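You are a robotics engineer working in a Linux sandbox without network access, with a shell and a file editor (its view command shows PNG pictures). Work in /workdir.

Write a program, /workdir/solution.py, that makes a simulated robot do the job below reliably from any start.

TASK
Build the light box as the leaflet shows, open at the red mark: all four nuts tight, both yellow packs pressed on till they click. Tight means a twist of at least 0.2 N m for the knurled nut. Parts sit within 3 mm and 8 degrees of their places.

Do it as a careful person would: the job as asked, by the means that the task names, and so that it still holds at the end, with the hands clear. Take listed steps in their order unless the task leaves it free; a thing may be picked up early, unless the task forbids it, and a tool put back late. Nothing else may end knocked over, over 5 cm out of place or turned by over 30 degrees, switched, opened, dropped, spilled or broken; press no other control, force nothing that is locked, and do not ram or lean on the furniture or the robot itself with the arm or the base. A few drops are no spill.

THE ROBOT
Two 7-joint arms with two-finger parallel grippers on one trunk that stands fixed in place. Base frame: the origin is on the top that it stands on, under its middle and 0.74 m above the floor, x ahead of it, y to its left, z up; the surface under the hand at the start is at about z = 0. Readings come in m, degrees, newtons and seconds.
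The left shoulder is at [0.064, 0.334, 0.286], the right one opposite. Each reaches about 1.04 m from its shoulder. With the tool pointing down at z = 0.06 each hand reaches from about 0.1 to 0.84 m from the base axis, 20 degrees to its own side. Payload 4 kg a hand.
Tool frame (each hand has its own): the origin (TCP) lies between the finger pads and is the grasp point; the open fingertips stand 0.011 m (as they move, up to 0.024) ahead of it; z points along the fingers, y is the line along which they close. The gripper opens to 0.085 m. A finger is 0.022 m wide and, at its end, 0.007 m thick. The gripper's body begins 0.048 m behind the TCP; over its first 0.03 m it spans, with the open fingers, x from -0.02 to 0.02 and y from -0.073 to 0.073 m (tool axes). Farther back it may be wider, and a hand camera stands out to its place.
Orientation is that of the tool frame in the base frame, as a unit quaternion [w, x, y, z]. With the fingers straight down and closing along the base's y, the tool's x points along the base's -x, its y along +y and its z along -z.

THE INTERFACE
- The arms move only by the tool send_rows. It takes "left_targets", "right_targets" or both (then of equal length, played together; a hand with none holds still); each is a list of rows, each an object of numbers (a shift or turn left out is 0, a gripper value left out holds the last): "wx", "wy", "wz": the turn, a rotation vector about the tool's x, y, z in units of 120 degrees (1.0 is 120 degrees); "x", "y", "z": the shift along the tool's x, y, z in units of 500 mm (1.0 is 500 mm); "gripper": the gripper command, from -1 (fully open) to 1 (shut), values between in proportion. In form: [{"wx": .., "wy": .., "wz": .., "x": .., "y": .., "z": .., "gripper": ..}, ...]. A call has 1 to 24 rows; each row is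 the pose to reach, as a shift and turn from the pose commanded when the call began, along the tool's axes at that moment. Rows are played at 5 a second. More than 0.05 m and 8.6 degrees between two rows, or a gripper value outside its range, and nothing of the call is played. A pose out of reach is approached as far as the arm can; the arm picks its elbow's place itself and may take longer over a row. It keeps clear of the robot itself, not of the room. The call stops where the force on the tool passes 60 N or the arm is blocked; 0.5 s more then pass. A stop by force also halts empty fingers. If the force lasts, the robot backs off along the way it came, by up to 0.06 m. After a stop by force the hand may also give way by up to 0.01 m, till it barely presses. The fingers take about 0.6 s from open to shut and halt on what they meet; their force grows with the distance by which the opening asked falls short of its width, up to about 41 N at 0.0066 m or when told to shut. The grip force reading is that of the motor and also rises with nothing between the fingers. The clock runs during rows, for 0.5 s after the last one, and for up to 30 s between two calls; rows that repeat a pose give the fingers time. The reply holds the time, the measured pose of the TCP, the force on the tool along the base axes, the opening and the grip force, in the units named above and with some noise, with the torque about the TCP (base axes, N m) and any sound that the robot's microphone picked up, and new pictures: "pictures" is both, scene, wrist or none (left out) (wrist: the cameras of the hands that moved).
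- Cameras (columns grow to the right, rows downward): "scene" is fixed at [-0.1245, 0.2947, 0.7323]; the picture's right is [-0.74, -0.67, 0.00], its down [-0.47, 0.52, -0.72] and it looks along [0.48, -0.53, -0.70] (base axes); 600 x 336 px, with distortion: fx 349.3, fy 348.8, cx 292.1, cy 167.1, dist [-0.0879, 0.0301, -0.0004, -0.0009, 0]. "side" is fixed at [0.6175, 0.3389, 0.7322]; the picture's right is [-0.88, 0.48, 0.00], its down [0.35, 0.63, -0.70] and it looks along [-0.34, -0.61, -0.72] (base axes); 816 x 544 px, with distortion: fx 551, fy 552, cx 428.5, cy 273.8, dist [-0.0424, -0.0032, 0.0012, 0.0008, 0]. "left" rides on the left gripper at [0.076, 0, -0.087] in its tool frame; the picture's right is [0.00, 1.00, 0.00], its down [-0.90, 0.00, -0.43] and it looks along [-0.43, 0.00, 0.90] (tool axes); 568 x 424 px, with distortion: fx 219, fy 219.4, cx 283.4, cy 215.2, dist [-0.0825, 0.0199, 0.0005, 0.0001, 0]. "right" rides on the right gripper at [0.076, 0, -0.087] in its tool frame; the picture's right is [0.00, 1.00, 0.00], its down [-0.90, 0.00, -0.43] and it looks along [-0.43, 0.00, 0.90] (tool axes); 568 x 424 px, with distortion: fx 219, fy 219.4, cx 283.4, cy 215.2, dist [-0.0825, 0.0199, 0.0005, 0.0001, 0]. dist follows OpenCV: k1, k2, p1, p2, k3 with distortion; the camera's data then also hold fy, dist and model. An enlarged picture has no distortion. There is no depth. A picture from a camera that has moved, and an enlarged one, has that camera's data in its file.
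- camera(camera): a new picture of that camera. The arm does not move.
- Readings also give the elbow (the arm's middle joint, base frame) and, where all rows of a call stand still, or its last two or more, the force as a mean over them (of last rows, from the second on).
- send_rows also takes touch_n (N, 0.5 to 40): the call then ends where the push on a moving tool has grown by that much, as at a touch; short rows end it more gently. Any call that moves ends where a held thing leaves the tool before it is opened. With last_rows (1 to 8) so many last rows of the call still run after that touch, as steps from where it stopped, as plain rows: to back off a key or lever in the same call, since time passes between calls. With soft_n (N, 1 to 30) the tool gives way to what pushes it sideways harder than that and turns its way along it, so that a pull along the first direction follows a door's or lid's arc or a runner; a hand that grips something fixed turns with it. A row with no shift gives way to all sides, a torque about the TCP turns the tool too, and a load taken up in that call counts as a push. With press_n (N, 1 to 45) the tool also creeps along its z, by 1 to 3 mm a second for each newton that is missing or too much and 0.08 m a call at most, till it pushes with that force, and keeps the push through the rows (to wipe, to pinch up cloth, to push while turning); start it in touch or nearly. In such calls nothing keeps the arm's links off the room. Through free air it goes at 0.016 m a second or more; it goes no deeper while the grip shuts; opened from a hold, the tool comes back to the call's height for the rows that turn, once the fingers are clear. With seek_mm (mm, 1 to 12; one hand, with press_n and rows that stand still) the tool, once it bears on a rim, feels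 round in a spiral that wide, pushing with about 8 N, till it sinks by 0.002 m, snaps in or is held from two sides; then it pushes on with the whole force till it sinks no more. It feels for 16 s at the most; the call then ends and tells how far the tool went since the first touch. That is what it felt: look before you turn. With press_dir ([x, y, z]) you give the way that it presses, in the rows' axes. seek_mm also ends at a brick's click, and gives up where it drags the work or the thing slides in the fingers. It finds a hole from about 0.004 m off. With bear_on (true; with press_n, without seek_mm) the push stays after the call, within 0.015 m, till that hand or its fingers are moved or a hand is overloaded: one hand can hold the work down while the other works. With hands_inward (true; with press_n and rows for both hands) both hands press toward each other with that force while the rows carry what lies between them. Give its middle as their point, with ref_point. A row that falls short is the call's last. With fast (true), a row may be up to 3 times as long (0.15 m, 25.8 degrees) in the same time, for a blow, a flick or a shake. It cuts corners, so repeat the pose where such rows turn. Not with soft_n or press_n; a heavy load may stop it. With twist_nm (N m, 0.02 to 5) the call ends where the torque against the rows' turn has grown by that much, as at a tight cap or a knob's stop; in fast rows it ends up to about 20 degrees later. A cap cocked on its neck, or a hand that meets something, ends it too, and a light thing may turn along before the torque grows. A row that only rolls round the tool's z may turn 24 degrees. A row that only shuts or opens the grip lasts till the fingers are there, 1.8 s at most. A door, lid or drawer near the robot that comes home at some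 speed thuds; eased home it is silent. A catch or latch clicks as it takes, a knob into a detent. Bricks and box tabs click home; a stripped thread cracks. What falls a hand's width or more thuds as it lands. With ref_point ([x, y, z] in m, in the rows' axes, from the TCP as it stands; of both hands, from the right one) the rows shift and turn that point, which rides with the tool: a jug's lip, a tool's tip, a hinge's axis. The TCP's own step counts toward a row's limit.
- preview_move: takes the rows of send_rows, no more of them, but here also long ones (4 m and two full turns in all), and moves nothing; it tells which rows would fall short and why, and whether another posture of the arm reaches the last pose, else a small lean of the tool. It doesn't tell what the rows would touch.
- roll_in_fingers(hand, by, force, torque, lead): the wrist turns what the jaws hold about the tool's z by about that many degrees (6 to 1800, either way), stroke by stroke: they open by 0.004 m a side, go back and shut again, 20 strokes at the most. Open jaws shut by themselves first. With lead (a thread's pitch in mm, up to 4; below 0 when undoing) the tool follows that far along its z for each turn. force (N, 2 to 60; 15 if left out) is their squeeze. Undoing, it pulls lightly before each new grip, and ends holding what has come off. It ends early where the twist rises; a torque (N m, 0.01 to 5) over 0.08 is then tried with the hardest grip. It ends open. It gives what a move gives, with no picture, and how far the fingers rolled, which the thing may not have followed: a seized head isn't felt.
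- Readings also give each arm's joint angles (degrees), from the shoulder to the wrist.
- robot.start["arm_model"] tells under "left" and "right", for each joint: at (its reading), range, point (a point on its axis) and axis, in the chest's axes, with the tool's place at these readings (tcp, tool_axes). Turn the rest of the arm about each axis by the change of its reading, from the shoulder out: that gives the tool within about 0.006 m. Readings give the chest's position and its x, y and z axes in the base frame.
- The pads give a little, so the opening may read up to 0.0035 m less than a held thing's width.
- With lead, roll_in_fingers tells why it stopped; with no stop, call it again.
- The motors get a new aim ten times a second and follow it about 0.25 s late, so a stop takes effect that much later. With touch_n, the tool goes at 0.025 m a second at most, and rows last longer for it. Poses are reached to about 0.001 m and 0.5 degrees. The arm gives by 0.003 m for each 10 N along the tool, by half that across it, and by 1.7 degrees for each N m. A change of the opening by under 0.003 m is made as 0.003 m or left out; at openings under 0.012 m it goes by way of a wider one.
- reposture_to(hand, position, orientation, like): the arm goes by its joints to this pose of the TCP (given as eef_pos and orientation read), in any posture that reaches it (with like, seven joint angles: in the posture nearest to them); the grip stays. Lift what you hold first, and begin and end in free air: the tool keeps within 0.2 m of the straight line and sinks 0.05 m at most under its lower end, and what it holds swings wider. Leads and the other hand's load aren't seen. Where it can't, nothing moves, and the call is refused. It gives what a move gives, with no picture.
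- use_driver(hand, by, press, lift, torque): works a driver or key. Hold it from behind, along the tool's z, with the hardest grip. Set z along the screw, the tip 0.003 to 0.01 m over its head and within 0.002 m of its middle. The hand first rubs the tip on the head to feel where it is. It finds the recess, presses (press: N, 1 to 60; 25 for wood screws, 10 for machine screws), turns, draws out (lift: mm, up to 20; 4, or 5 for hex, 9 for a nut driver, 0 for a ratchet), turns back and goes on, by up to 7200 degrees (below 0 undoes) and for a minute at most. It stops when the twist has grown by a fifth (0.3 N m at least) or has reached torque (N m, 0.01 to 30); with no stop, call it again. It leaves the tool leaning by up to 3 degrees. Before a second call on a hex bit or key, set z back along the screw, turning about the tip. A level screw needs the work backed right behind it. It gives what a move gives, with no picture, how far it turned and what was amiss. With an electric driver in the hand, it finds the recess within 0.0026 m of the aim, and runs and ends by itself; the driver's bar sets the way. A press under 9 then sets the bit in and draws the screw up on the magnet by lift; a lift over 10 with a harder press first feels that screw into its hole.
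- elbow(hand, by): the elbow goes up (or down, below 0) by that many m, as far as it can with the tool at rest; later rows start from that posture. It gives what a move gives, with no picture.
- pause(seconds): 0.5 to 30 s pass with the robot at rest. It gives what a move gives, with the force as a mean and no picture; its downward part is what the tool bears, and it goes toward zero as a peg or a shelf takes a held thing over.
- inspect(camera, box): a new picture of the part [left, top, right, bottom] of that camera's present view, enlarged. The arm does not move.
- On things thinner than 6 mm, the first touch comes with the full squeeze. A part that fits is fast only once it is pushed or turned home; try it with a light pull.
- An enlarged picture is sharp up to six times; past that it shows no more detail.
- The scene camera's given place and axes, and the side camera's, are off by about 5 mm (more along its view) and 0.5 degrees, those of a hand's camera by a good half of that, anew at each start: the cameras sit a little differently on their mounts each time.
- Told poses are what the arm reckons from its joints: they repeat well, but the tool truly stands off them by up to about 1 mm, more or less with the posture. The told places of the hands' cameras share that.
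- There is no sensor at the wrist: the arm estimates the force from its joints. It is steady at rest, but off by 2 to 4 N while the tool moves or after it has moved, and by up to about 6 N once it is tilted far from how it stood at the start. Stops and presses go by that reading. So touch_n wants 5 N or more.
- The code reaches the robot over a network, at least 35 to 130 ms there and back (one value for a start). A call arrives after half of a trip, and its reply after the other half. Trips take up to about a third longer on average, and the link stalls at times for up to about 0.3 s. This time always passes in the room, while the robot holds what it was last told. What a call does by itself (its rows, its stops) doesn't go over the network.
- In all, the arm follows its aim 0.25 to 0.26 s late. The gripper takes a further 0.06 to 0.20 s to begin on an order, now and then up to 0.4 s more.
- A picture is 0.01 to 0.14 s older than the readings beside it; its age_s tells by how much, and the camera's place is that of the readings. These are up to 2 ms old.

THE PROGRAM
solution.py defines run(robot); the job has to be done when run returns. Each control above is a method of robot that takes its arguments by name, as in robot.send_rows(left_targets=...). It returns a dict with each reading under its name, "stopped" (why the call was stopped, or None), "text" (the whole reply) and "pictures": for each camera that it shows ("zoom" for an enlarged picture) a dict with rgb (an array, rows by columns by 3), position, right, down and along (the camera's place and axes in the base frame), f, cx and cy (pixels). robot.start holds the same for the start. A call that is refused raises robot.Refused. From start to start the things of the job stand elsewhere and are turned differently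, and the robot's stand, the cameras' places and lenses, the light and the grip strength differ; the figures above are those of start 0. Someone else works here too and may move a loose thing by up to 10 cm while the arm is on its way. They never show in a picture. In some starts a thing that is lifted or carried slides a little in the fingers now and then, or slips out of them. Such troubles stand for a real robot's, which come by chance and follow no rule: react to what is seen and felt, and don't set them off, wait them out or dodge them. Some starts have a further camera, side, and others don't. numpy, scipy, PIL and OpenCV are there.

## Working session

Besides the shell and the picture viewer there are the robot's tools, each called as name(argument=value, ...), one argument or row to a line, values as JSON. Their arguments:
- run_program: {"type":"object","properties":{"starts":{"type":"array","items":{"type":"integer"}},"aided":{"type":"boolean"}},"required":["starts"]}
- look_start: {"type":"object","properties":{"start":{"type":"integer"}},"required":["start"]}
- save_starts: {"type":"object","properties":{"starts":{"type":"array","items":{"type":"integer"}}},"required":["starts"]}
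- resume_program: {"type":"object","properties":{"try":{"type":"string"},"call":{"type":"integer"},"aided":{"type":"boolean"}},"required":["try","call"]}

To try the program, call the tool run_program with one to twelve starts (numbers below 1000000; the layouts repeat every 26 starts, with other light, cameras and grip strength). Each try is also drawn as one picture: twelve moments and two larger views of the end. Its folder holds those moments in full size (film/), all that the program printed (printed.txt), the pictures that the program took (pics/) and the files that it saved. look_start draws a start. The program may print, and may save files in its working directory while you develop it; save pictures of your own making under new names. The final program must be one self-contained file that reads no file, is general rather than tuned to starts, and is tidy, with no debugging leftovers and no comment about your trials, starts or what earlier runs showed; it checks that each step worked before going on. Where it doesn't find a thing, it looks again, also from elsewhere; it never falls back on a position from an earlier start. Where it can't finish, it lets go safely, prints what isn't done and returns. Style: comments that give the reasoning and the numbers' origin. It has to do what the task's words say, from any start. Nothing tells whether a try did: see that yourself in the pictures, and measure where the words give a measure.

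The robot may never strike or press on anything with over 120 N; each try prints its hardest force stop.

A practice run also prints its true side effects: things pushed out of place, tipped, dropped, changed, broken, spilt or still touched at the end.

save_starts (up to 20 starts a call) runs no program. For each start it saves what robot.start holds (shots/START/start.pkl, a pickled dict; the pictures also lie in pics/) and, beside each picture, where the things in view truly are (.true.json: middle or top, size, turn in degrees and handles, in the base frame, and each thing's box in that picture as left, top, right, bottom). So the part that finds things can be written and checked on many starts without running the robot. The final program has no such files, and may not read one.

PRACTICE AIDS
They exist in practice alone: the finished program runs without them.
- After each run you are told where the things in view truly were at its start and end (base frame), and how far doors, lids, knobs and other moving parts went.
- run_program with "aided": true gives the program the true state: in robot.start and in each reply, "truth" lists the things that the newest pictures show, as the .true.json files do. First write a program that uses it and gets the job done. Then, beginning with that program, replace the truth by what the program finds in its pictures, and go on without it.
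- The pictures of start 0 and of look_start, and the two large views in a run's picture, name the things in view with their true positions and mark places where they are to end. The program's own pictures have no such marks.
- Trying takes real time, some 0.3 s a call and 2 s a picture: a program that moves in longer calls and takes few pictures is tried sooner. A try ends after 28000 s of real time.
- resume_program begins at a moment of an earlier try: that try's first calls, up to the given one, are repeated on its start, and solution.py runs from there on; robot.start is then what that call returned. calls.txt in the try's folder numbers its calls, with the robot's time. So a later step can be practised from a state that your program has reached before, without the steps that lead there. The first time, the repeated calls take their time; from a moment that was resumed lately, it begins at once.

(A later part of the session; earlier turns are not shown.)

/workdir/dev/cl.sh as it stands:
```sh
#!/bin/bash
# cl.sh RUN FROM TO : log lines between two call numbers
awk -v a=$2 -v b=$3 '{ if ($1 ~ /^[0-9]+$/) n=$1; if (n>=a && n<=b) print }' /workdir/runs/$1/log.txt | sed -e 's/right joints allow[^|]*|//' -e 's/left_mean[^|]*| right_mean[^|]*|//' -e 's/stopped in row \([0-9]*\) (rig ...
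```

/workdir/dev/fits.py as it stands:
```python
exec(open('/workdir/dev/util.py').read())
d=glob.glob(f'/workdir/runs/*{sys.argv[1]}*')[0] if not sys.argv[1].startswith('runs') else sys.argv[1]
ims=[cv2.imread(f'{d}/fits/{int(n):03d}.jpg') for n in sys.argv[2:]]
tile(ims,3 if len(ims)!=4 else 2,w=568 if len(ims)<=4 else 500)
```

run_program(
  starts=[12,13,16,17,18,19,20,21,22,23,24,25],
  aided=true,
)

```text
start 12: the program ran to its end; ended at 2517 s after 826 calls; force stops 0; side effects: none; picture: runs/034_start12/film.png
truly, at the start (base frame, m): light box base middle [0.408, -0.311, 0.078], turned -90.0 degrees; grooved post middle [0.471, -0.523, 0.065], turned -89.0 degrees; grooved post middle [0.472, -0.593, 0.065], turned -89.0 degrees; grooved post middle [0.407, -0.524, 0.065], turned -89.0 degrees; grooved post middle [0.408, -0.594, 0.065], turned -89.0 degrees; diffuser panel middle [0.405, -0.086, 0.059], turned -79.0 degrees; diffuser panel middle [0.444, -0.079, 0.059], turned -79.0 degrees; backdrop panel middle [0.484, -0.071, 0.059], turned -79.0 degrees; sample puck middle [0.3, -0.683, 0.012], turned -41.0 degrees; top rail middle [0.213, -0.117, 0.016], turned -59.0 degrees; light bar middle [0.232, -0.311, 0.02], turned -89.0 degrees; top rail middle [0.261, -0.087, 0.016], turned -59.0 degrees; light bar middle [0.225, -0.463, 0.008], turned 1.0 degrees; knurled nut middle [0.237, -0.519, 0.008], turned -43.0 degrees; knurled nut middle [0.112, -0.52, 0.008], turned -49.0 degrees; knurled nut middle [0.306, -0.507, 0.008], turned -79.0 degrees
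truly, at the end (base frame, m): light box base middle [0.408, -0.312, 0.078], turned -90.0 degrees; grooved post middle [0.344, -0.221, 0.069], turned -90.0 degrees; grooved post middle [0.342, -0.401, 0.069], turned -91.0 degrees; grooved post middle [0.472, -0.402, 0.069], turned 89.0 degrees; grooved post middle [0.474, -0.222, 0.069], turned -179.0 degrees; diffuser panel middle [0.409, -0.222, 0.068], turned 179.0 degrees; diffuser panel middle [0.407, -0.402, 0.068], turned 180.0 degrees; backdrop panel middle [0.474, -0.312, 0.068], turned -90.0 degrees; sample puck middle [0.408, -0.312, 0.02], turned -101.0 degrees; top rail middle [0.408, -0.402, 0.128], turned 179.0 degrees; light bar middle [0.344, -0.312, 0.14], turned -90.0 degrees; top rail middle [0.409, -0.222, 0.128], turned 179.0 degrees; light bar middle [0.473, -0.312, 0.14], turned -91.0 degrees; knurled nut middle [0.344, -0.221, 0.152], turned 64.0 degrees; knurled nut middle [0.474, -0.222, 0.152], turned 94.0 degrees; knurled nut middle [0.342, -0.401, 0.152], turned -167.0 degrees
left 0 calls 824 t 2516.3 events 19

start 13: the program ran to its end; ended at 2531 s after 776 calls; force stops 0; side effects: none; picture: runs/034_start13/film.png
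truly, at the start (base frame, m): light box base middle [0.42, -0.22, 0.078], turned -77.0 degrees; grooved post middle [0.483, -0.427, 0.065], turned -100.0 degrees; grooved post middle [0.47, -0.496, 0.065], turned -100.0 degrees; grooved post middle [0.42, -0.415, 0.065], turned -100.0 degrees; grooved post middle [0.407, -0.484, 0.065], turned -100.0 degrees; diffuser panel middle [0.416, 0.037, 0.059], turned -87.0 degrees; diffuser panel middle [0.456, 0.04, 0.059], turned -87.0 degrees; backdrop panel middle [0.495, 0.042, 0.059], turned -87.0 degrees; sample puck middle [0.137, -0.193, 0.012], turned 98.0 degrees; top rail middle [0.155, -0.049, 0.016], turned -67.0 degrees; light bar middle [0.23, -0.23, 0.02], turned -90.0 degrees; top rail middle [0.207, -0.027, 0.016], turned -67.0 degrees; light bar middle [0.162, -0.387, 0.008], turned -85.0 degrees; knurled nut middle [0.23, -0.427, 0.008], turned -79.0 degrees; knurled nut middle [0.225, -0.544, 0.008], turned 121.0 degrees; knurled nut middle [0.285, -0.384, 0.008], turned -39.0 degrees
truly, at the end (base frame, m): light box base middle [0.42, -0.221, 0.078], turned -77.0 degrees; grooved post middle [0.378, -0.323, 0.069], turned -77.0 degrees; grooved post middle [0.505, -0.294, 0.069], turned -167.0 degrees; grooved post middle [0.337, -0.148, 0.069], turned -77.0 degrees; grooved post middle [0.464, -0.119, 0.069], turned -76.0 degrees; diffuser panel middle [0.401, -0.134, 0.068], turned -167.0 degrees; diffuser panel middle [0.442, -0.309, 0.068], turned -167.0 degrees; backdrop panel middle [0.485, -0.206, 0.068], turned 103.0 degrees; sample puck middle [0.421, -0.22, 0.02], turned 141.0 degrees; top rail middle [0.4, -0.133, 0.128], turned 13.0 degrees; light bar middle [0.484, -0.207,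 0.14], turned -77.0 degrees; top rail middle [0.441, -0.309, 0.128], turned -167.0 degrees; light bar middle [0.357, -0.235, 0.14], turned 103.0 degrees; knurled nut middle [0.463, -0.118, 0.152], turned 27.0 degrees; knurled nut middle [0.378, -0.323, 0.152], turned 62.0 degrees; knurled nut middle [0.504, -0.294, 0.152], turned -153.0 degrees
CRASH nd
  File "solution.py", line 1470, in fetch
    self.take(thing, grip)
    ~~~~~~~~~^^^^^^^^^^^^^
  File "solution.py", line 1732, in new
    r=old(s,*a,**k)
  File "solution.py", line 1245, in take
    room.loose.remove(thing)
    ~~~~~~~~~~~~~~~~~^^^^^^^
ValueError: list.remove(x): x not in list

left 2 calls 774 t 2530.9 events 14

start 16: the program ran to its end; ended at 2666 s after 884 calls; force stops 0; side effects: box rail1 is still touched; picture: runs/034_start16/film.png
truly, at the start (base frame, m): light box base middle [0.403, -0.009, 0.078], turned -92.0 degrees; grooved post middle [0.485, -0.25, 0.065], turned -93.0 degrees; grooved post middle [0.481, -0.319, 0.065], turned -93.0 degrees; grooved post middle [0.422, -0.246, 0.065], turned -93.0 degrees; grooved post middle [0.417, -0.316, 0.065], turned -93.0 degrees; diffuser panel middle [0.398, 0.258, 0.059], turned -96.0 degrees; diffuser panel middle [0.437, 0.254, 0.059], turned -96.0 degrees; backdrop panel middle [0.477, 0.25, 0.059], turned -96.0 degrees; sample puck middle [0.555, -0.352, 0.012], turned 65.0 degrees; top rail middle [0.271, 0.199, 0.016], turned -95.0 degrees; light bar middle [0.195, 0.008, 0.02], turned -101.0 degrees; top rail middle [0.327, 0.194, 0.016], turned -95.0 degrees; light bar middle [0.248, -0.002, 0.02], turned -101.0 degrees; knurled nut middle [0.228, -0.269, 0.008], turned -160.0 degrees; knurled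 nut middle [0.05, -0.177, 0.008], turned 64.0 degrees; knurled nut middle [0.301, -0.197, 0.008], turned -113.0 degrees
truly, at the end (base frame, m): 
left 3 calls 882 t 2666.0 events 33

start 17: the program ran to its end; ended at 2442 s after 787 calls; force stops 0; side effects: none; picture: runs/034_start17/film.png
truly, at the start (base frame, m): light box base middle [0.44, -0.058, 0.078], turned -90.0 degrees; grooved post middle [0.487, -0.213, 0.065], turned -92.0 degrees; grooved post middle [0.485, -0.283, 0.065], turned -92.0 degrees; grooved post middle [0.423, -0.211, 0.065], turned -92.0 degrees; grooved post middle [0.421, -0.281, 0.065], turned -92.0 degrees; diffuser panel middle [0.388, 0.195, 0.059], turned -74.0 degrees; diffuser panel middle [0.427, 0.206, 0.059], turned -74.0 degrees; backdrop panel middle [0.465, 0.217, 0.059], turned -74.0 degrees; sample puck middle [0.491, -0.355, 0.012], turned 163.0 degrees; top rail middle [0.236, 0.186, 0.016], turned -111.0 degrees; light bar middle [0.216, -0.046, 0.02], turned -89.0 degrees; top rail middle [0.288, 0.166, 0.016], turned -111.0 degrees; light bar middle [0.161, -0.008, 0.008], turned -93.0 degrees; knurled nut middle [0.282, -0.161, 0.008], turned -91.0 degrees; knurled nut middle [0.192, -0.223, 0.008], turned -78.0 degrees; knurled nut middle [0.371, -0.278, 0.008], turned 7.0 degrees
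truly, at the end (base frame, m): light box base middle [0.441, -0.058, 0.078], turned -90.0 degrees; grooved post middle [0.506, 0.032, 0.069], turned -90.0 degrees; grooved post middle [0.376, 0.032, 0.069], turned 0.0 degrees; grooved post middle [0.507, -0.148, 0.069], turned -1.0 degrees; grooved post middle [0.377, -0.148, 0.069], turned -90.0 degrees; diffuser panel middle [0.442, -0.148, 0.068], turned -180.0 degrees; diffuser panel middle [0.441, 0.032, 0.068], turned -180.0 degrees; backdrop panel middle [0.507, -0.057, 0.068], turned -90.0 degrees; sample puck middle [0.442, -0.058, 0.02], turned -137.0 degrees; top rail middle [0.442, -0.149, 0.128], turned -180.0 degrees; light bar middle [0.507, -0.058, 0.14], turned -90.0 degrees; top rail middle [0.441, 0.032, 0.128], turned 180.0 degrees; light bar middle [0.377, -0.058, 0.14], turned -90.0 degrees; knurled nut middle [0.376, 0.031, 0.152], turned -101.0 degrees; knurled nut middle [0.507, -0.148, 0.152], turned 12.0 degrees; knurled nut middle [0.377, -0.149, 0.152], turned 89.0 degrees
left 0 calls 785 t 2440.8 events 15

start 18: the program ran to its end; ended at 2391 s after 817 calls; force stops 0; side effects: none; picture: runs/034_start18/film.png
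truly, at the start (base frame, m): light box base middle [0.419, -0.02, 0.078], turned -99.0 degrees; grooved post middle [0.503, -0.195, 0.065], turned -89.0 degrees; grooved post middle [0.504, -0.265, 0.065], turned -89.0 degrees; grooved post middle [0.439, -0.196, 0.065], turned -89.0 degrees; grooved post middle [0.44, -0.266, 0.065], turned -89.0 degrees; diffuser panel middle [0.365, 0.23, 0.059], turned -89.0 degrees; diffuser panel middle [0.405, 0.231, 0.059], turned -89.0 degrees; backdrop panel middle [0.445, 0.232, 0.059], turned -89.0 degrees; sample puck middle [0.424, -0.355, 0.012], turned -35.0 degrees; top rail middle [0.159, 0.202, 0.016], turned -110.0 degrees; light bar middle [0.186, -0.017, 0.02], turned -103.0 degrees; top rail middle [0.211, 0.183, 0.016], turned -110.0 degrees; light bar middle [0.238, -0.03, 0.02], turned -103.0 degrees; knurled nut middle [0.135, -0.174, 0.008], turned -123.0 degrees; knurled nut middle [0.242, -0.185, 0.008], turned -53.0 degrees; knurled nut middle [0.341, -0.273, 0.008], turned -73.0 degrees
truly, at the end (base frame, m): light box base middle [0.419, -0.02, 0.078], turned -99.0 degrees; grooved post middle [0.497, 0.059, 0.069], turned 172.0 degrees; grooved post middle [0.369, 0.079, 0.069], turned -10.0 degrees; grooved post middle [0.469, -0.119, 0.069], turned 81.0 degrees; grooved post middle [0.341, -0.099, 0.069], turned -99.0 degrees; diffuser panel middle [0.405, -0.108, 0.068], turned 171.0 degrees; diffuser panel middle [0.433, 0.069, 0.068], turned 171.0 degrees; backdrop panel middle [0.483, -0.03, 0.068], turned -99.0 degrees; sample puck middle [0.419, -0.02, 0.02], turned 47.0 degrees; top rail middle [0.434, 0.069, 0.128], turned 171.0 degrees; light bar middle [0.484, -0.031, 0.14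], turned -99.0 degrees; top rail middle [0.405, -0.109, 0.128], turned 171.0 degrees; light bar middle [0.355, -0.01, 0.14], turned -99.0 degrees; knurled nut middle [0.469, -0.119, 0.152], turned -129.0 degrees; knurled nut middle [0.341, -0.099, 0.152], turned 1.0 degrees; knurled nut middle [0.369, 0.079, 0.152], turned -31.0 degrees
left 0 calls 815 t 2391.1 events 15

start 19: the program ran to its end; ended at 2867 s after 906 calls; force stops 0; side effects: none; picture: runs/034_start19/film.png
truly, at the start (base frame, m): light box base middle [0.422, -0.038, 0.078], turned -97.0 degrees; grooved post middle [0.48, -0.252, 0.065], turned -79.0 degrees; grooved post middle [0.494, -0.321, 0.065], turned -79.0 degrees; grooved post middle [0.418, -0.265, 0.065], turned -79.0 degrees; grooved post middle [0.431, -0.333, 0.065], turned -79.0 degrees; diffuser panel middle [0.408, 0.188, 0.059], turned -90.0 degrees; diffuser panel middle [0.448, 0.188, 0.059], turned -90.0 degrees; backdrop panel middle [0.488, 0.188, 0.059], turned -90.0 degrees; sample puck middle [0.141, -0.098, 0.012], turned 149.0 degrees; top rail middle [0.244, 0.197, 0.016], turned -65.0 degrees; light bar middle [0.22, -0.01, 0.02], turned -81.0 degrees; top rail middle [0.295, 0.221, 0.016], turned -65.0 degrees; light bar middle [0.273, -0.001, 0.02], turned -81.0 degrees; knurled nut middle [0.203, -0.205, 0.008], turned 165.0 degrees; knurled nut middle [0.133, -0.254, 0.008], turned 45.0 degrees; knurled nut middle [0.259, -0.203, 0.008], turned -163.0 degrees
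truly, at the end (base frame, m): light box base middle [0.423, -0.038, 0.078], turned -97.0 degrees; grooved post middle [0.369, 0.059, 0.069], turned -7.0 degrees; grooved post middle [0.347, -0.119, 0.069], turned -97.0 degrees; grooved post middle [0.498, 0.044, 0.069], turned -7.0 degrees; grooved post middle [0.476, -0.135, 0.069], turned 172.0 degrees; diffuser panel middle [0.434, 0.052, 0.068], turned 173.0 degrees; diffuser panel middle [0.411, -0.127, 0.068], turned 173.0 degrees; backdrop panel middle [0.488, -0.045, 0.068], turned -97.0 degrees; sample puck middle [0.422, -0.038, 0.02], turned 177.0 degrees; top rail middle [0.412, -0.127, 0.128], turned 174.0 degrees; light bar middle [0.488, -0.046, 0.14], turned -97.0 degrees; top rail middle [0.434, 0.052, 0.128], turned 173.0 degrees; light bar middle [0.358, -0.03, 0.14], turned -97.0 degrees; knurled nut middle [0.476, -0.135, 0.152], turned 176.0 degrees; knurled nut middle [0.498, 0.043, 0.152], turned -127.0 degrees; knurled nut middle [0.347, -0.119, 0.152], turned -21.0 degrees
left 0 calls 904 t 2866.8 events 28

start 20: the program ran to its end; ended at 806 s after 426 calls; force stops 0; side effects: none; picture: runs/034_start20/film.png
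truly, at the start (base frame, m): light box base middle [0.403, -0.178, 0.078], turned -89.0 degrees; grooved post middle [0.488, -0.363, 0.065], turned -102.0 degrees; grooved post middle [0.473, -0.431, 0.065], turned -102.0 degrees; grooved post middle [0.425, -0.349, 0.065], turned -102.0 degrees; grooved post middle [0.41, -0.418, 0.065], turned -102.0 degrees; diffuser panel middle [0.371, 0.079, 0.059], turned -83.0 degrees; diffuser panel middle [0.411, 0.084, 0.059], turned -83.0 degrees; backdrop panel middle [0.451, 0.089, 0.059], turned -83.0 degrees; sample puck middle [0.475, -0.52, 0.012], turned 71.0 degrees; top rail middle [0.24, 0.087, 0.016], turned -80.0 degrees; light bar middle [0.23, -0.18, 0.02], turned -90.0 degrees; top rail middle [0.295, 0.096, 0.016], turned -80.0 degrees; light bar middle [0.171, 0.0, 0.008], turned -89.0 degrees; knurled nut middle [0.144, -0.202, 0.008], turned 176.0 degrees; knurled nut middle [0.139, -0.396, 0.008], turned 59.0 degrees; knurled nut middle [0.277, -0.322, 0.008], turned -5.0 degrees
truly, at the end (base frame, m): light box base middle [0.403, -0.178, 0.078], turned -89.0 degrees; grooved post middle [0.47, -0.267, 0.069], turned -89.0 degrees; grooved post middle [0.34, -0.269, 0.069], turned -89.0 degrees; grooved post middle [0.467, -0.087, 0.069], turned -89.0 degrees; grooved post middle [0.337, -0.089, 0.069], turned -86.0 degrees; diffuser panel middle [0.403, -0.088, 0.068], turned -180.0 degrees; diffuser panel middle [0.405, -0.268, 0.068], turned -179.0 degrees; backdrop panel middle [0.469, -0.176, 0.068], turned -89.0 degrees; sample puck middle [0.404, -0.178, 0.02], turned 57.0 degrees; top rail middle [0.094, 0.101, 0.004], turned 85.0 degrees; light bar middle [0.23, -0.18, 0.02],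 turned -90.0 degrees; top rail middle [0.405, -0.267, 0.128], turned -179.0 degrees; light bar middle [0.171, 0.0, 0.008], turned -89.0 degrees; knurled nut middle [0.144, -0.202, 0.008], turned 176.0 degrees; knurled nut middle [0.139, -0.396, 0.008], turned 59.0 degrees; knurled nut middle [0.277, -0.322, 0.008], turned -5.0 degrees
left 9 calls 424 t 800.4 events 13

start 21: the program ran to its end; ended at 3166 s after 1186 calls; force stops 0; side effects: box pack0 is still touched; picture: runs/034_start21/film.png
truly, at the start (base frame, m): light box base middle [0.433, -0.184, 0.078], turned -87.0 degrees; grooved post middle [0.484, -0.353, 0.065], turned -96.0 degrees; grooved post middle [0.476, -0.422, 0.065], turned -96.0 degrees; grooved post middle [0.42, -0.345, 0.065], turned -96.0 degrees; grooved post middle [0.413, -0.415, 0.065], turned -96.0 degrees; diffuser panel middle [0.409, 0.056, 0.059], turned -79.0 degrees; diffuser panel middle [0.449, 0.063, 0.059], turned -79.0 degrees; backdrop panel middle [0.488, 0.071, 0.059], turned -79.0 degrees; sample puck middle [0.112, -0.235, 0.012], turned 80.0 degrees; top rail middle [0.261, 0.037, 0.016], turned -100.0 degrees; light bar middle [0.221, -0.16, 0.02], turned -90.0 degrees; top rail middle [0.316, 0.027, 0.016], turned -100.0 degrees; light bar middle [0.174, 0.078, 0.008], turned 87.0 degrees; knurled nut middle [0.225, -0.394, 0.008], turned -49.0 degrees; knurled nut middle [0.213, -0.313, 0.008], turned 171.0 degrees; knurled nut middle [0.286, -0.363, 0.008], turned -74.0 degrees
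truly, at the end (base frame, m): light box base middle [0.433, -0.184, 0.078], turned -87.0 degrees; grooved post middle [0.494, -0.091, 0.069], turned -86.0 degrees; grooved post middle [0.373, -0.277, 0.069], turned -87.0 degrees; grooved post middle [0.503, -0.271, 0.069], turned -177.0 degrees; grooved post middle [0.364, -0.098, 0.069], turned -86.0 degrees; diffuser panel middle [0.429, -0.094, 0.068], turned -177.0 degrees; diffuser panel middle [0.438, -0.274, 0.068], turned -177.0 degrees; backdrop panel middle [0.499, -0.181, 0.068], turned -87.0 degrees; sample puck middle [0.434, -0.184, 0.02], turned 112.0 degrees; top rail middle [0.429, -0.094, 0.128], turned -178.0 degrees; light bar middle [0.368, -0.187, 0.14], turned -87.0 degrees; top rail middle [0.438, -0.275, 0.128], turned -177.0 degrees; light bar middle [0.498, -0.181, 0.14], turned 92.0 degrees; knurled nut middle [0.494, -0.091, 0.152], turned 110.0 degrees; knurled nut middle [0.503, -0.271, 0.152], turned -171.0 degrees; knurled nut middle [0.373, -0.277, 0.152], turned 2.0 degrees
left 1 calls 1184 t 3166.3 events 39

start 22: the program ran to its end; ended at 3003 s after 960 calls; force stops 0; side effects: none; picture: runs/034_start22/film.png
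truly, at the start (base frame, m): light box base middle [0.433, -0.025, 0.078], turned -92.0 degrees; grooved post middle [0.467, -0.178, 0.065], turned -82.0 degrees; grooved post middle [0.476, -0.247, 0.065], turned -82.0 degrees; grooved post middle [0.403, -0.187, 0.065], turned -82.0 degrees; grooved post middle [0.413, -0.256, 0.065], turned -82.0 degrees; diffuser panel middle [0.411, 0.224, 0.059], turned -97.0 degrees; diffuser panel middle [0.451, 0.219, 0.059], turned -97.0 degrees; backdrop panel middle [0.491, 0.214, 0.059], turned -97.0 degrees; sample puck middle [0.34, -0.357, 0.012], turned -90.0 degrees; top rail middle [0.271, 0.212, 0.016], turned -100.0 degrees; light bar middle [0.22, -0.007, 0.02], turned -80.0 degrees; top rail middle [0.326, 0.202, 0.016], turned -100.0 degrees; light bar middle [0.273, 0.002, 0.02], turned -80.0 degrees; knurled nut middle [0.112, -0.203, 0.008], turned -49.0 degrees; knurled nut middle [0.145, -0.285, 0.008], turned -73.0 degrees; knurled nut middle [0.26, -0.189, 0.008], turned 34.0 degrees
truly, at the end (base frame, m): light box base middle [0.433, -0.025, 0.078], turned -92.0 degrees; grooved post middle [0.501, 0.063, 0.069], turned 178.0 degrees; grooved post middle [0.371, 0.067, 0.069], turned -3.0 degrees; grooved post middle [0.495, -0.117, 0.069], turned -2.0 degrees; grooved post middle [0.365, -0.112, 0.069], turned -92.0 degrees; diffuser panel middle [0.437, 0.065, 0.068], turned 178.0 degrees; diffuser panel middle [0.43, -0.115, 0.068], turned 178.0 degrees; backdrop panel middle [0.498, -0.027, 0.068], turned -92.0 degrees; sample puck middle [0.433, -0.025, 0.02], turned -165.0 degrees; top rail middle [0.437, 0.065, 0.128], turned 178.0 degrees; light bar middle [0.498, -0.028, 0.14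], turned -92.0 degrees; top rail middle [0.43, -0.115, 0.128], turned 178.0 degrees; light bar middle [0.368, -0.024, 0.14], turned -92.0 degrees; knurled nut middle [-0.005, -0.281, 0.008], turned -14.0 degrees; knurled nut middle [0.494, -0.117, 0.152], turned -49.0 degrees; knurled nut middle [0.365, -0.113, 0.152], turned 92.0 degrees
left 3 calls 958 t 2984.6 events 76

start 23: the program ran to its end; ended at 2983 s after 1059 calls; force stops 0; side effects: box pack1 is still touched; picture: runs/034_start23/film.png
truly, at the start (base frame, m): light box base middle [0.415, -0.015, 0.078], turned -85.0 degrees; grooved post middle [0.492, -0.198, 0.065], turned -109.0 degrees; grooved post middle [0.469, -0.264, 0.065], turned -109.0 degrees; grooved post middle [0.432, -0.177, 0.065], turned -109.0 degrees; grooved post middle [0.409, -0.243, 0.065], turned -109.0 degrees; diffuser panel middle [0.379, 0.234, 0.059], turned -97.0 degrees; diffuser panel middle [0.418, 0.229, 0.059], turned -97.0 degrees; backdrop panel middle [0.458, 0.224, 0.059], turned -97.0 degrees; sample puck middle [0.432, -0.348, 0.012], turned -62.0 degrees; top rail middle [0.235, 0.208, 0.016], turned -84.0 degrees; light bar middle [0.185, 0.007, 0.02], turned -101.0 degrees; top rail middle [0.291, 0.215, 0.016], turned -84.0 degrees; light bar middle [0.238, -0.003, 0.02], turned -101.0 degrees; knurled nut middle [0.096, -0.081, 0.008], turned 95.0 degrees; knurled nut middle [0.128, -0.243, 0.008], turned 45.0 degrees; knurled nut middle [0.283, -0.165, 0.008], turned -36.0 degrees
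truly, at the end (base frame, m): light box base middle [0.414, -0.015, 0.078], turned -85.0 degrees; grooved post middle [0.472, 0.08, 0.069], turned -175.0 degrees; grooved post middle [0.342, 0.069, 0.069], turned 5.0 degrees; grooved post middle [0.487, -0.099, 0.069], turned 5.0 degrees; grooved post middle [0.357, -0.111, 0.069], turned -85.0 degrees; diffuser panel middle [0.407, 0.075, 0.068], turned -175.0 degrees; diffuser panel middle [0.423, -0.105, 0.068], turned -175.0 degrees; backdrop panel middle [0.48, -0.009, 0.068], turned -85.0 degrees; sample puck middle [0.414, -0.015, 0.02], turned -67.0 degrees; top rail middle [0.423, -0.106, 0.128], turned -175.0 degrees; light bar middle [0.48, -0.01, 0.14], turned -86.0 degrees; top rail middle [0.407, 0.075, 0.128], turned -176.0 degrees; light bar middle [0.349, -0.021, 0.14], turned -86.0 degrees; knurled nut middle [0.472, 0.08, 0.152], turned 179.0 degrees; knurled nut middle [0.487, -0.1, 0.152], turned -53.0 degrees; knurled nut middle [0.342, 0.069, 0.152], turned 35.0 degrees
left 1 calls 1057 t 2983.1 events 30

start 24: the program ran to its end; ended at 2488 s after 803 calls; force stops 0; side effects: none; picture: runs/034_start24/film.png
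truly, at the start (base frame, m): light box base middle [0.414, -0.325, 0.078], turned -96.0 degrees; grooved post middle [0.475, -0.53, 0.065], turned -95.0 degrees; grooved post middle [0.469, -0.6, 0.065], turned -95.0 degrees; grooved post middle [0.411, -0.525, 0.065], turned -95.0 degrees; grooved post middle [0.405, -0.594, 0.065], turned -95.0 degrees; diffuser panel middle [0.376, -0.094, 0.059], turned -88.0 degrees; diffuser panel middle [0.416, -0.092, 0.059], turned -88.0 degrees; backdrop panel middle [0.456, -0.091, 0.059], turned -88.0 degrees; sample puck middle [0.43, -0.672, 0.012], turned -143.0 degrees; top rail middle [0.253, -0.108, 0.016], turned -78.0 degrees; light bar middle [0.156, -0.151, 0.008], turned -106.0 degrees; top rail middle [0.307, -0.097, 0.016], turned -78.0 degrees; light bar middle [0.156, -0.532, 0.008], turned -173.0 degrees; knurled nut middle [0.306, -0.567, 0.008], turned 42.0 degrees; knurled nut middle [0.224, -0.65, 0.008], turned 129.0 degrees; knurled nut middle [0.182, -0.44, 0.008], turned -95.0 degrees
truly, at the end (base frame, m): light box base middle [0.414, -0.324, 0.078], turned -97.0 degrees; grooved post middle [0.36, -0.227, 0.069], turned -6.0 degrees; grooved post middle [0.469, -0.422, 0.069], turned -97.0 degrees; grooved post middle [0.339, -0.406, 0.069], turned -97.0 degrees; grooved post middle [0.489, -0.242, 0.069], turned -7.0 degrees; diffuser panel middle [0.425, -0.235, 0.068], turned 173.0 degrees; diffuser panel middle [0.405, -0.414, 0.068], turned 173.0 degrees; backdrop panel middle [0.48, -0.332, 0.068], turned -97.0 degrees; sample puck middle [0.414, -0.324, 0.02], turned -134.0 degrees; top rail middle [0.404, -0.414, 0.128], turned 173.0 degrees; light bar middle [0.479, -0.332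, 0.14], turned -97.0 degrees; top rail middle [0.425, -0.235, 0.128], turned 173.0 degrees; light bar middle [0.35, -0.317, 0.14], turned -97.0 degrees; knurled nut middle [0.36, -0.228, 0.152], turned 144.0 degrees; knurled nut middle [0.339, -0.406, 0.152], turned 22.0 degrees; knurled nut middle [0.489, -0.242, 0.152], turned 144.0 degrees
left 0 calls 801 t 2487.3 events 16

start 25: the program ran to its end; ended at 2797 s after 919 calls; force stops 0; side effects: none; picture: runs/034_start25/film.png
truly, at the start (base frame, m): light box base middle [0.412, -0.296, 0.078], turned -89.0 degrees; grooved post middle [0.469, -0.497, 0.065], turned -85.0 degrees; grooved post middle [0.474, -0.567, 0.065], turned -85.0 degrees; grooved post middle [0.405, -0.502, 0.065], turned -85.0 degrees; grooved post middle [0.411, -0.572, 0.065], turned -85.0 degrees; diffuser panel middle [0.402, -0.036, 0.059], turned -107.0 degrees; diffuser panel middle [0.44, -0.047, 0.059], turned -107.0 degrees; backdrop panel middle [0.478, -0.058, 0.059], turned -107.0 degrees; sample puck middle [0.617, -0.558, 0.012], turned -149.0 degrees; top rail middle [0.245, -0.061, 0.016], turned -95.0 degrees; light bar middle [0.183, -0.25, 0.02], turned -87.0 degrees; top rail middle [0.301, -0.066, 0.016], turned -95.0 degrees; light bar middle [0.169, -0.003, 0.008], turned 101.0 degrees; knurled nut middle [0.29, -0.35, 0.008], turned 83.0 degrees; knurled nut middle [0.264, -0.511, 0.008], turned 56.0 degrees; knurled nut middle [0.263, -0.417, 0.008], turned 129.0 degrees
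truly, at the end (base frame, m): light box base middle [0.412, -0.296, 0.078], turned -89.0 degrees; grooved post middle [0.344, -0.208, 0.069], turned 1.0 degrees; grooved post middle [0.349, -0.387, 0.069], turned -89.0 degrees; grooved post middle [0.479, -0.385, 0.069], turned -89.0 degrees; grooved post middle [0.475, -0.205, 0.069], turned -88.0 degrees; diffuser panel middle [0.41, -0.206, 0.068], turned -179.0 degrees; diffuser panel middle [0.414, -0.386, 0.068], turned -178.0 degrees; backdrop panel middle [0.477, -0.295, 0.068], turned -89.0 degrees; sample puck middle [0.411, -0.296, 0.02], turned -11.0 degrees; top rail middle [0.413, -0.387, 0.128], turned -179.0 degrees; light bar middle [0.347, -0.298, 0.14], turned -88.0 degrees; top rail middle [0.409, -0.206, 0.128], turned -179.0 degrees; light bar middle [0.476, -0.294, 0.14], turned 91.0 degrees; knurled nut middle [0.474, -0.205, 0.152], turned 77.0 degrees; knurled nut middle [0.344, -0.208, 0.152], turned 172.0 degrees; knurled nut middle [0.349, -0.388, 0.152], turned 64.0 degrees
left 0 calls 917 t 2796.5 events 37
```

```bash
cd /workdir; cat > dev/ev.sh <<'E'
#!/bin/bash
# ev.sh RUN starts... : events without odd lines and poor exams
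r=$1; shift
for s in "$@"; do echo "== $s"; grep -v "^   odd" runs/${r}_start$s/ev.txt | awk '!($1=="exam" && $5<0.5 && $0 !~ /TRUE-EST \([-0-9. ]{11,14}\)/)' | sed -e 's/TRUE-EST/T/' -e 's/   exam/  x/' | cut -c1-100 | head -${N:-22}; done
E
chmod +x dev/ev.sh; dev/ev.sh 034 13 16 20 21 22 23
```

```text
== 13
113 post: INJECTED rise (466.0 -493.8 83.2)
  x 27 post/1 q 0.82 (406.7 -541.6 12.0) tilt 1 T (-0.7 0.6 -0.0) tilt 90
  x 34 post q 0.78 (241.3 99.7 55.8) tilt 0 T (-1.3 0.3 -0.8) tilt 0
391 light bar: INJECTED rise (235.4 -226.5 166.0)
  x 95 light bar q 0.89 (244.6 -225.8 23.4) tilt 1 T (-0.6 0.8 1.6) tilt 0
475 nut: INJECTED rise (285.2 -439.0 75.4)
  x 114 nut q 0.73 (286.3 -439.8 8.4) tilt 0 
659 pack: INJECTED rise (337.5 -436.4 91.8)
  x 155 pack/2 q 0.76 (268.4 -425.9 11.5) tilt 1 
  x 160 pack/2 q 0.81 (297.2 -40.1 11.1) tilt 1 
  x 165 pack/2 q 0.82 (239.0 58.3 12.4) tilt 9 
  x 170 pack/2 q 0.73 (305.5 -35.8 10.6) tilt 3 
  x 175 pack q 0.88 (282.8 43.4 10.0) tilt 2 
== 16
116 post: INJECTED rise (489.6 -255.9 48.6)
  x 27 post/1 q 0.87 (569.3 -279.3 12.0) tilt 0 T (-0.3 0.3 0.0) tilt 90
  x 34 post q 0.87 (79.9 120.3 55.0) tilt 0 T (0.1 0.7 0.0) tilt 180
325 diffuser: no diffuser is in sight that the hand can get at
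  x 79 diffuser q 0.95 (435.8 254.0 59.0) tilt 3 T (0.2 -0.0 0.0) tilt 3
385 rail: the part slipped out of the jaws
  x 91 rail q 0.92 (269.6 196.0 18.3) tilt 9 T (-0.6 0.0 0.7) tilt 11
494 light bar: INJECTED rise (246.3 -3.1 185.3)
  x 117 light bar q 0.97 (253.6 -6.4 18.1) tilt 0 T (0.4 -0.6 1.9) tilt 0
546 nut: the nut isn't where it was
  x 129 nut q 0.85 (310.1 -285.6 8.4) tilt 2 T (-0.1 -0.4 -0.4) tilt 0
657 nut: INJECTED rise (232.9 -267.4 181.2)
  x 155 nut/2 q 0.78 (452.9 -129.9 7.6) tilt 2 
721 nut: no nut is in sight that the hand can get at
  x 167 nut/2 q 0.78 (452.8 -129.6 7.0) tilt 3 
742 nut: no nut is in sight that the hand can get at
756 nut: no nut is in sight that the hand can get at
776 nut: the hand met something above the nut
  x 171 nut/2 q 0.75 (453.2 -129.6 6.6) tilt 2 
802 nut: the hand met something above the nut
  x 175 nut/2 q 0.76 (453.0 -129.7 7.2) tilt 2 
829 nut: the hand met something above the nut
== 20
245 rail: INJECTED swing (355.5 -33.9 197.4)
  x 62 rail/1 q 0.87 (322.5 -55.9 11.9) tilt 1 T (-0.5 -0.1 0.1) tilt 90
  x 67 rail q 0.98 (94.9 100.8 3.8) tilt 1 T (-0.9 0.2 0.2) tilt 0
288 rail: the hand can't get at the rail
326 rail: the hand can't get at the rail
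340 rail: the hand can't get at the rail
354 rail: the hand can't get at the rail
368 rail: the hand can't get at the rail
382 rail: the hand can't get at the rail
396 rail: the hand can't get at the rail
410 rail: the hand can't get at the rail
424 rail: the hand can't get at the rail
== 21
62 post: INJECTED rise (433.0 -345.1 183.0)
  x 13 post/1 q 0.86 (465.7 -330.2 24.4) tilt 2 T (-0.7 0.2 -0.4) tilt 88
118 post: the part slipped out of the jaws
  x 25 post q 0.77 (475.3 -422.7 65.9) tilt 0 T (0.7 0.7 -0.9) tilt 0
  x 39 post q 0.84 (81.3 120.0 55.8) tilt 0 T (-0.3 -0.0 -0.8) tilt 180
249 post: the part slipped out of the jaws
  x 55 post q 0.92 (493.4 -91.6 69.4) tilt 0 T (-0.4 0.6 -0.4) tilt 0
392 rail: INJECTED rise (266.7 35.9 56.9)
  x 88 rail q 0.89 (263.5 43.6 15.8) tilt 1 T (-0.5 0.4 0.2) tilt 0
471 light bar: the part slipped out of the jaws
  x 107 light bar q 0.97 (176.7 76.9 5.5) tilt 1 T (-0.7 0.1 2.5) tilt 0
592 nut: INJECTED rise (286.0 -363.0 56.9)
  x 135 nut q 0.81 (284.1 -363.7 7.9) tilt 1 T (-0.1 0.7 0.1) tilt 0
664 nut: INJECTED rise (225.1 -393.4 132.9)
  x 149 nut q 0.70 (184.1 -547.8 9.7) tilt 1 T (-0.1 -0.2 -1.7) tilt 0
822 pack: the pack didn't click
826 pack: the part slipped out of the jaws
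  x 183 pack/2 q 0.83 (310.9 -346.2 12.3) tilt 8 
  x 188 pack/2 q 0.80 (420.8 -484.2 9.1) tilt 0 
  x 193 pack q 0.90 (161.4 38.4 9.9) tilt 2 
925 pack: the pack didn't click
977 pack: the pack didn't click
== 22
33 puck: the fingers met something at the puck
  x 6 puck q 0.74 (385.6 -392.0 13.9) tilt 1 T (-0.6 -0.0 -1.9) tilt 0
169 post: INJECTED rise (462.8 -190.9 48.6)
  x 39 post/1 q 0.92 (441.6 -307.0 18.6) tilt 7 T (-0.6 -0.0 -0.6) tilt 95
  x 44 post q 0.93 (240.7 -261.0 54.7) tilt 0 
347 rail: INJECTED rise (270.0 217.9 52.7)
  x 80 rail q 0.93 (251.0 212.4 13.7) tilt 10 T (-0.0 -0.4 0.3) tilt 11
431 light bar: INJECTED rise (216.8 -7.0 153.1)
  x 99 light bar q 0.96 (221.6 -2.3 18.2) tilt 0 T (-0.6 0.3 1.8) tilt 0
591 nut: INJECTED rise (109.3 -207.6 191.9)
668 nut: no nut is in sight that the hand can get at
  x 158 nut/2 q 0.06 (507.8 -30.2 159.3) tilt 24 T (-9.8 2.2 -19.3) tilt 0
710 nut: no nut is in sight that the hand can get at
  x 183 nut/1 q 0.64 (641.4 -165.2 16.9) tilt 0 
751 nut: no nut is in sight that the hand can get at
  x 184 nut/2 q 0.13 (500.5 -16.8 138.9) tilt 18 T (-2.5 -11.2 1.1) tilt 0
  x 190 nut/2 q 0.70 (-2.2 -280.9 11.6) tilt 2 T (-2.8 -0.1 -3.6) tilt 180
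786 nut: reposture_to was refused: it found no way there; nothing moved
829 nut: no nut is in sight that the hand can get at
  x 207 nut/2 q 0.08 (499.8 -18.1 139.1) tilt 22 T (-1.8 -9.9 0.9) tilt 0
869 nut: no nut is in sight that the hand can get at
  x 217 nut/2 q 0.10 (499.6 -17.3 139.2) tilt 18 T (-1.6 -10.7 0.8) tilt 0
== 23
41 puck: INJECTED rise (428.7 -350.9 121.0)
  x 9 puck q 0.68 (415.5 -361.4 12.6) tilt 4 T (0.5 -0.6 -0.6) tilt 0
91 puck: the puck isn't seen in its place
  x 19 puck q 0.63 (414.1 -14.9 18.6) tilt 2 T (-0.1 -0.1 1.4) tilt 0
393 light bar: INJECTED rise (243.8 -5.7 84.3)
  x 97 light bar q 0.83 (244.6 -3.2 21.0) tilt 2 T (1.4 0.2 2.0) tilt 2
489 nut: INJECTED rise (228.3 -152.7 139.3)
  x 118 nut q 0.79 (229.0 -152.0 8.3) tilt 1 
558 nut: the part slipped out of the jaws
  x 132 nut/1 q 0.62 (116.4 -227.4 15.4) tilt 2 T (-0.4 -1.6 -2.4) tilt 90
609 nut: the part slipped out of the jaws
  x 138 nut q 0.70 (418.0 -339.6 7.0) tilt 1 T (1.0 -1.4 1.0) tilt 0
720 pack: INJECTED rise (188.6 -371.6 58.1)
  x 161 pack q 0.95 (140.7 -394.4 9.3) tilt 1 
783 pack: the jaws didn't close on the pack
  x 172 pack q 0.96 (140.8 -394.4 9.7) tilt 2 
813 pack: the jaws didn't close on the pack
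  x 176 pack q 0.97 (141.0 -394.5 10.6) tilt 2 
844 pack: the jaws didn't close on the pack
  x 180 pack q 0.95 (140.9 -394.5 10.0) tilt 2 
874 pack: the jaws didn't close on the pack
  x 184 pack q 0.92 (140.8 -394.5 9.7) tilt 1 
```

```bash
cd /workdir && dev/cl.sh 034_start13 680 776 150 | grep "TAKE\|RELAY\|EXAM\|grip\|touch_n=6" | cut -c1-150; python dev/fits.py runs/034_start13 155 160 165 170 175
```

```text
680 send 1 grip -0.36 t 2266.4 p 137.1 -504.5 224.2 F [1.5, 2.2, -0.1] w 57.5 0.0  
688 send 1 grip 1.00 t 2281.8 p 276.8 -426.4 33.8 F [1.1, 3.5, 0.3] w 50.0 40.8  
693 send 14 touch_n=6 t 2303.3 p 290.9 -40.9 34.0 F [1.5, 2.1, 1.6] w 50.0 40.5 TOUCH 12 
694 send 1 grip -0.46 t 2304.5 p 290.9 -41.0 33.9 F [1.4, 2.3, 1.1] w 61.6 0.0  
RELAY pack pack 14 True
EXAMINE [160, 161, 162] pack q 0.76 (300.0 -40.0 10.0) tilt 0 -> pack/2 q 0.81 (297.2 -40.1 11.1) tilt 1
TAKE pack/2 [297.4 -40.0 0.1 -84.6°] lean 42 at (0.0 8.7 32.4) turn 90 90
703 send 1 grip -0.36 t 2328.4 p 160.8 -139.1 224.7 F [-0.6, 2.4, 1.1] w 57.5 0.0  
711 send 1 grip 1.00 t 2344.1 p 305.3 -40.2 33.1 F [0.0, 3.8, -1.4] w 50.0 40.9  
716 send 14 touch_n=6 t 2363.5 p 236.6 53.1 32.3 F [-2.1, 4.0, 0.5] w 50.0 40.4 TOUCH 14 
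717 send 1 grip -0.46 t 2364.5 p 236.5 53.1 32.3 F [-2.2, 4.0, 0.3] w 61.6 0.1  
RELAY pack pack 14 True
EXAMINE [165, 166, 167] pack q 0.81 (240.0 60.0 10.0) tilt 0 -> pack/2 q 0.82 (239.0 58.3 12.4) tilt 9
TAKE pack/2 [238.4 56.8 1.5 155.4°] lean -36 at (0.0 7.6 32.9) turn -90 -90
726 send 1 grip -0.36 t 2386.2 p 218.1 -115.0 224.5 F [1.1, 3.0, -1.4] w 57.5 0.0  
734 send 1 grip 1.00 t 2403.0 p 234.8 54.9 35.5 F [-3.5, 3.6, 0.7] w 50.0 40.3  
739 send 14 touch_n=6 t 2422.3 p 306.2 -33.0 35.1 F [0.2, 3.0, 0.2] w 50.0 40.7 TOUCH 12 
740 send 1 grip -0.46 t 2423.3 p 306.2 -33.0 35.0 F [0.3, 2.9, -0.2] w 61.6 0.0  
RELAY pack pack 14 True
EXAMINE [170, 171, 172] pack q 0.82 (300.0 -40.0 10.0) tilt 0 -> pack/2 q 0.73 (305.5 -35.8 10.6) tilt 3
TAKE pack/2 [305.0 -36.1 -0.4 -39.5°] lean 30 at (-0.0 6.5 33.2) turn 90 90
749 send 1 grip -0.36 t 2457.9 p 160.4 -138.9 224.5 F [-0.9, 2.4, -0.3] w 57.5 0.0  
757 send 1 grip 1.00 t 2475.0 p 309.1 -30.0 32.4 F [1.8, 3.2, -0.7] w 50.0 40.6  
762 send 14 touch_n=6 t 2495.5 p 275.8 32.3 31.1 F [0.6, 3.5, 1.8] w 50.0 40.2 TOUCH 14 
763 send 1 grip -0.46 t 2496.8 p 275.8 32.3 31.0 F [0.4, 3.8, 1.5] w 61.6 0.1  
RELAY pack pack 14 True
EXAMINE [175, 176, 177] pack q 0.73 (280.0 40.0 10.0) tilt 0 -> pack q 0.88 (282.8 43.4 10.0) tilt 2
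TAKE pack [300.0 -40.0 0.0 -84.6°] lean -0 at (-0.0 0.0 27.0) turn 90 90
772 send 1 grip -0.46 t 2521.2 p 290.6 -74.0 224.1 F [0.6, 4.9, 1.4] w 61.6 0.0  
    self.reach_for(thing, grip)
    self.take(thing, grip)
```

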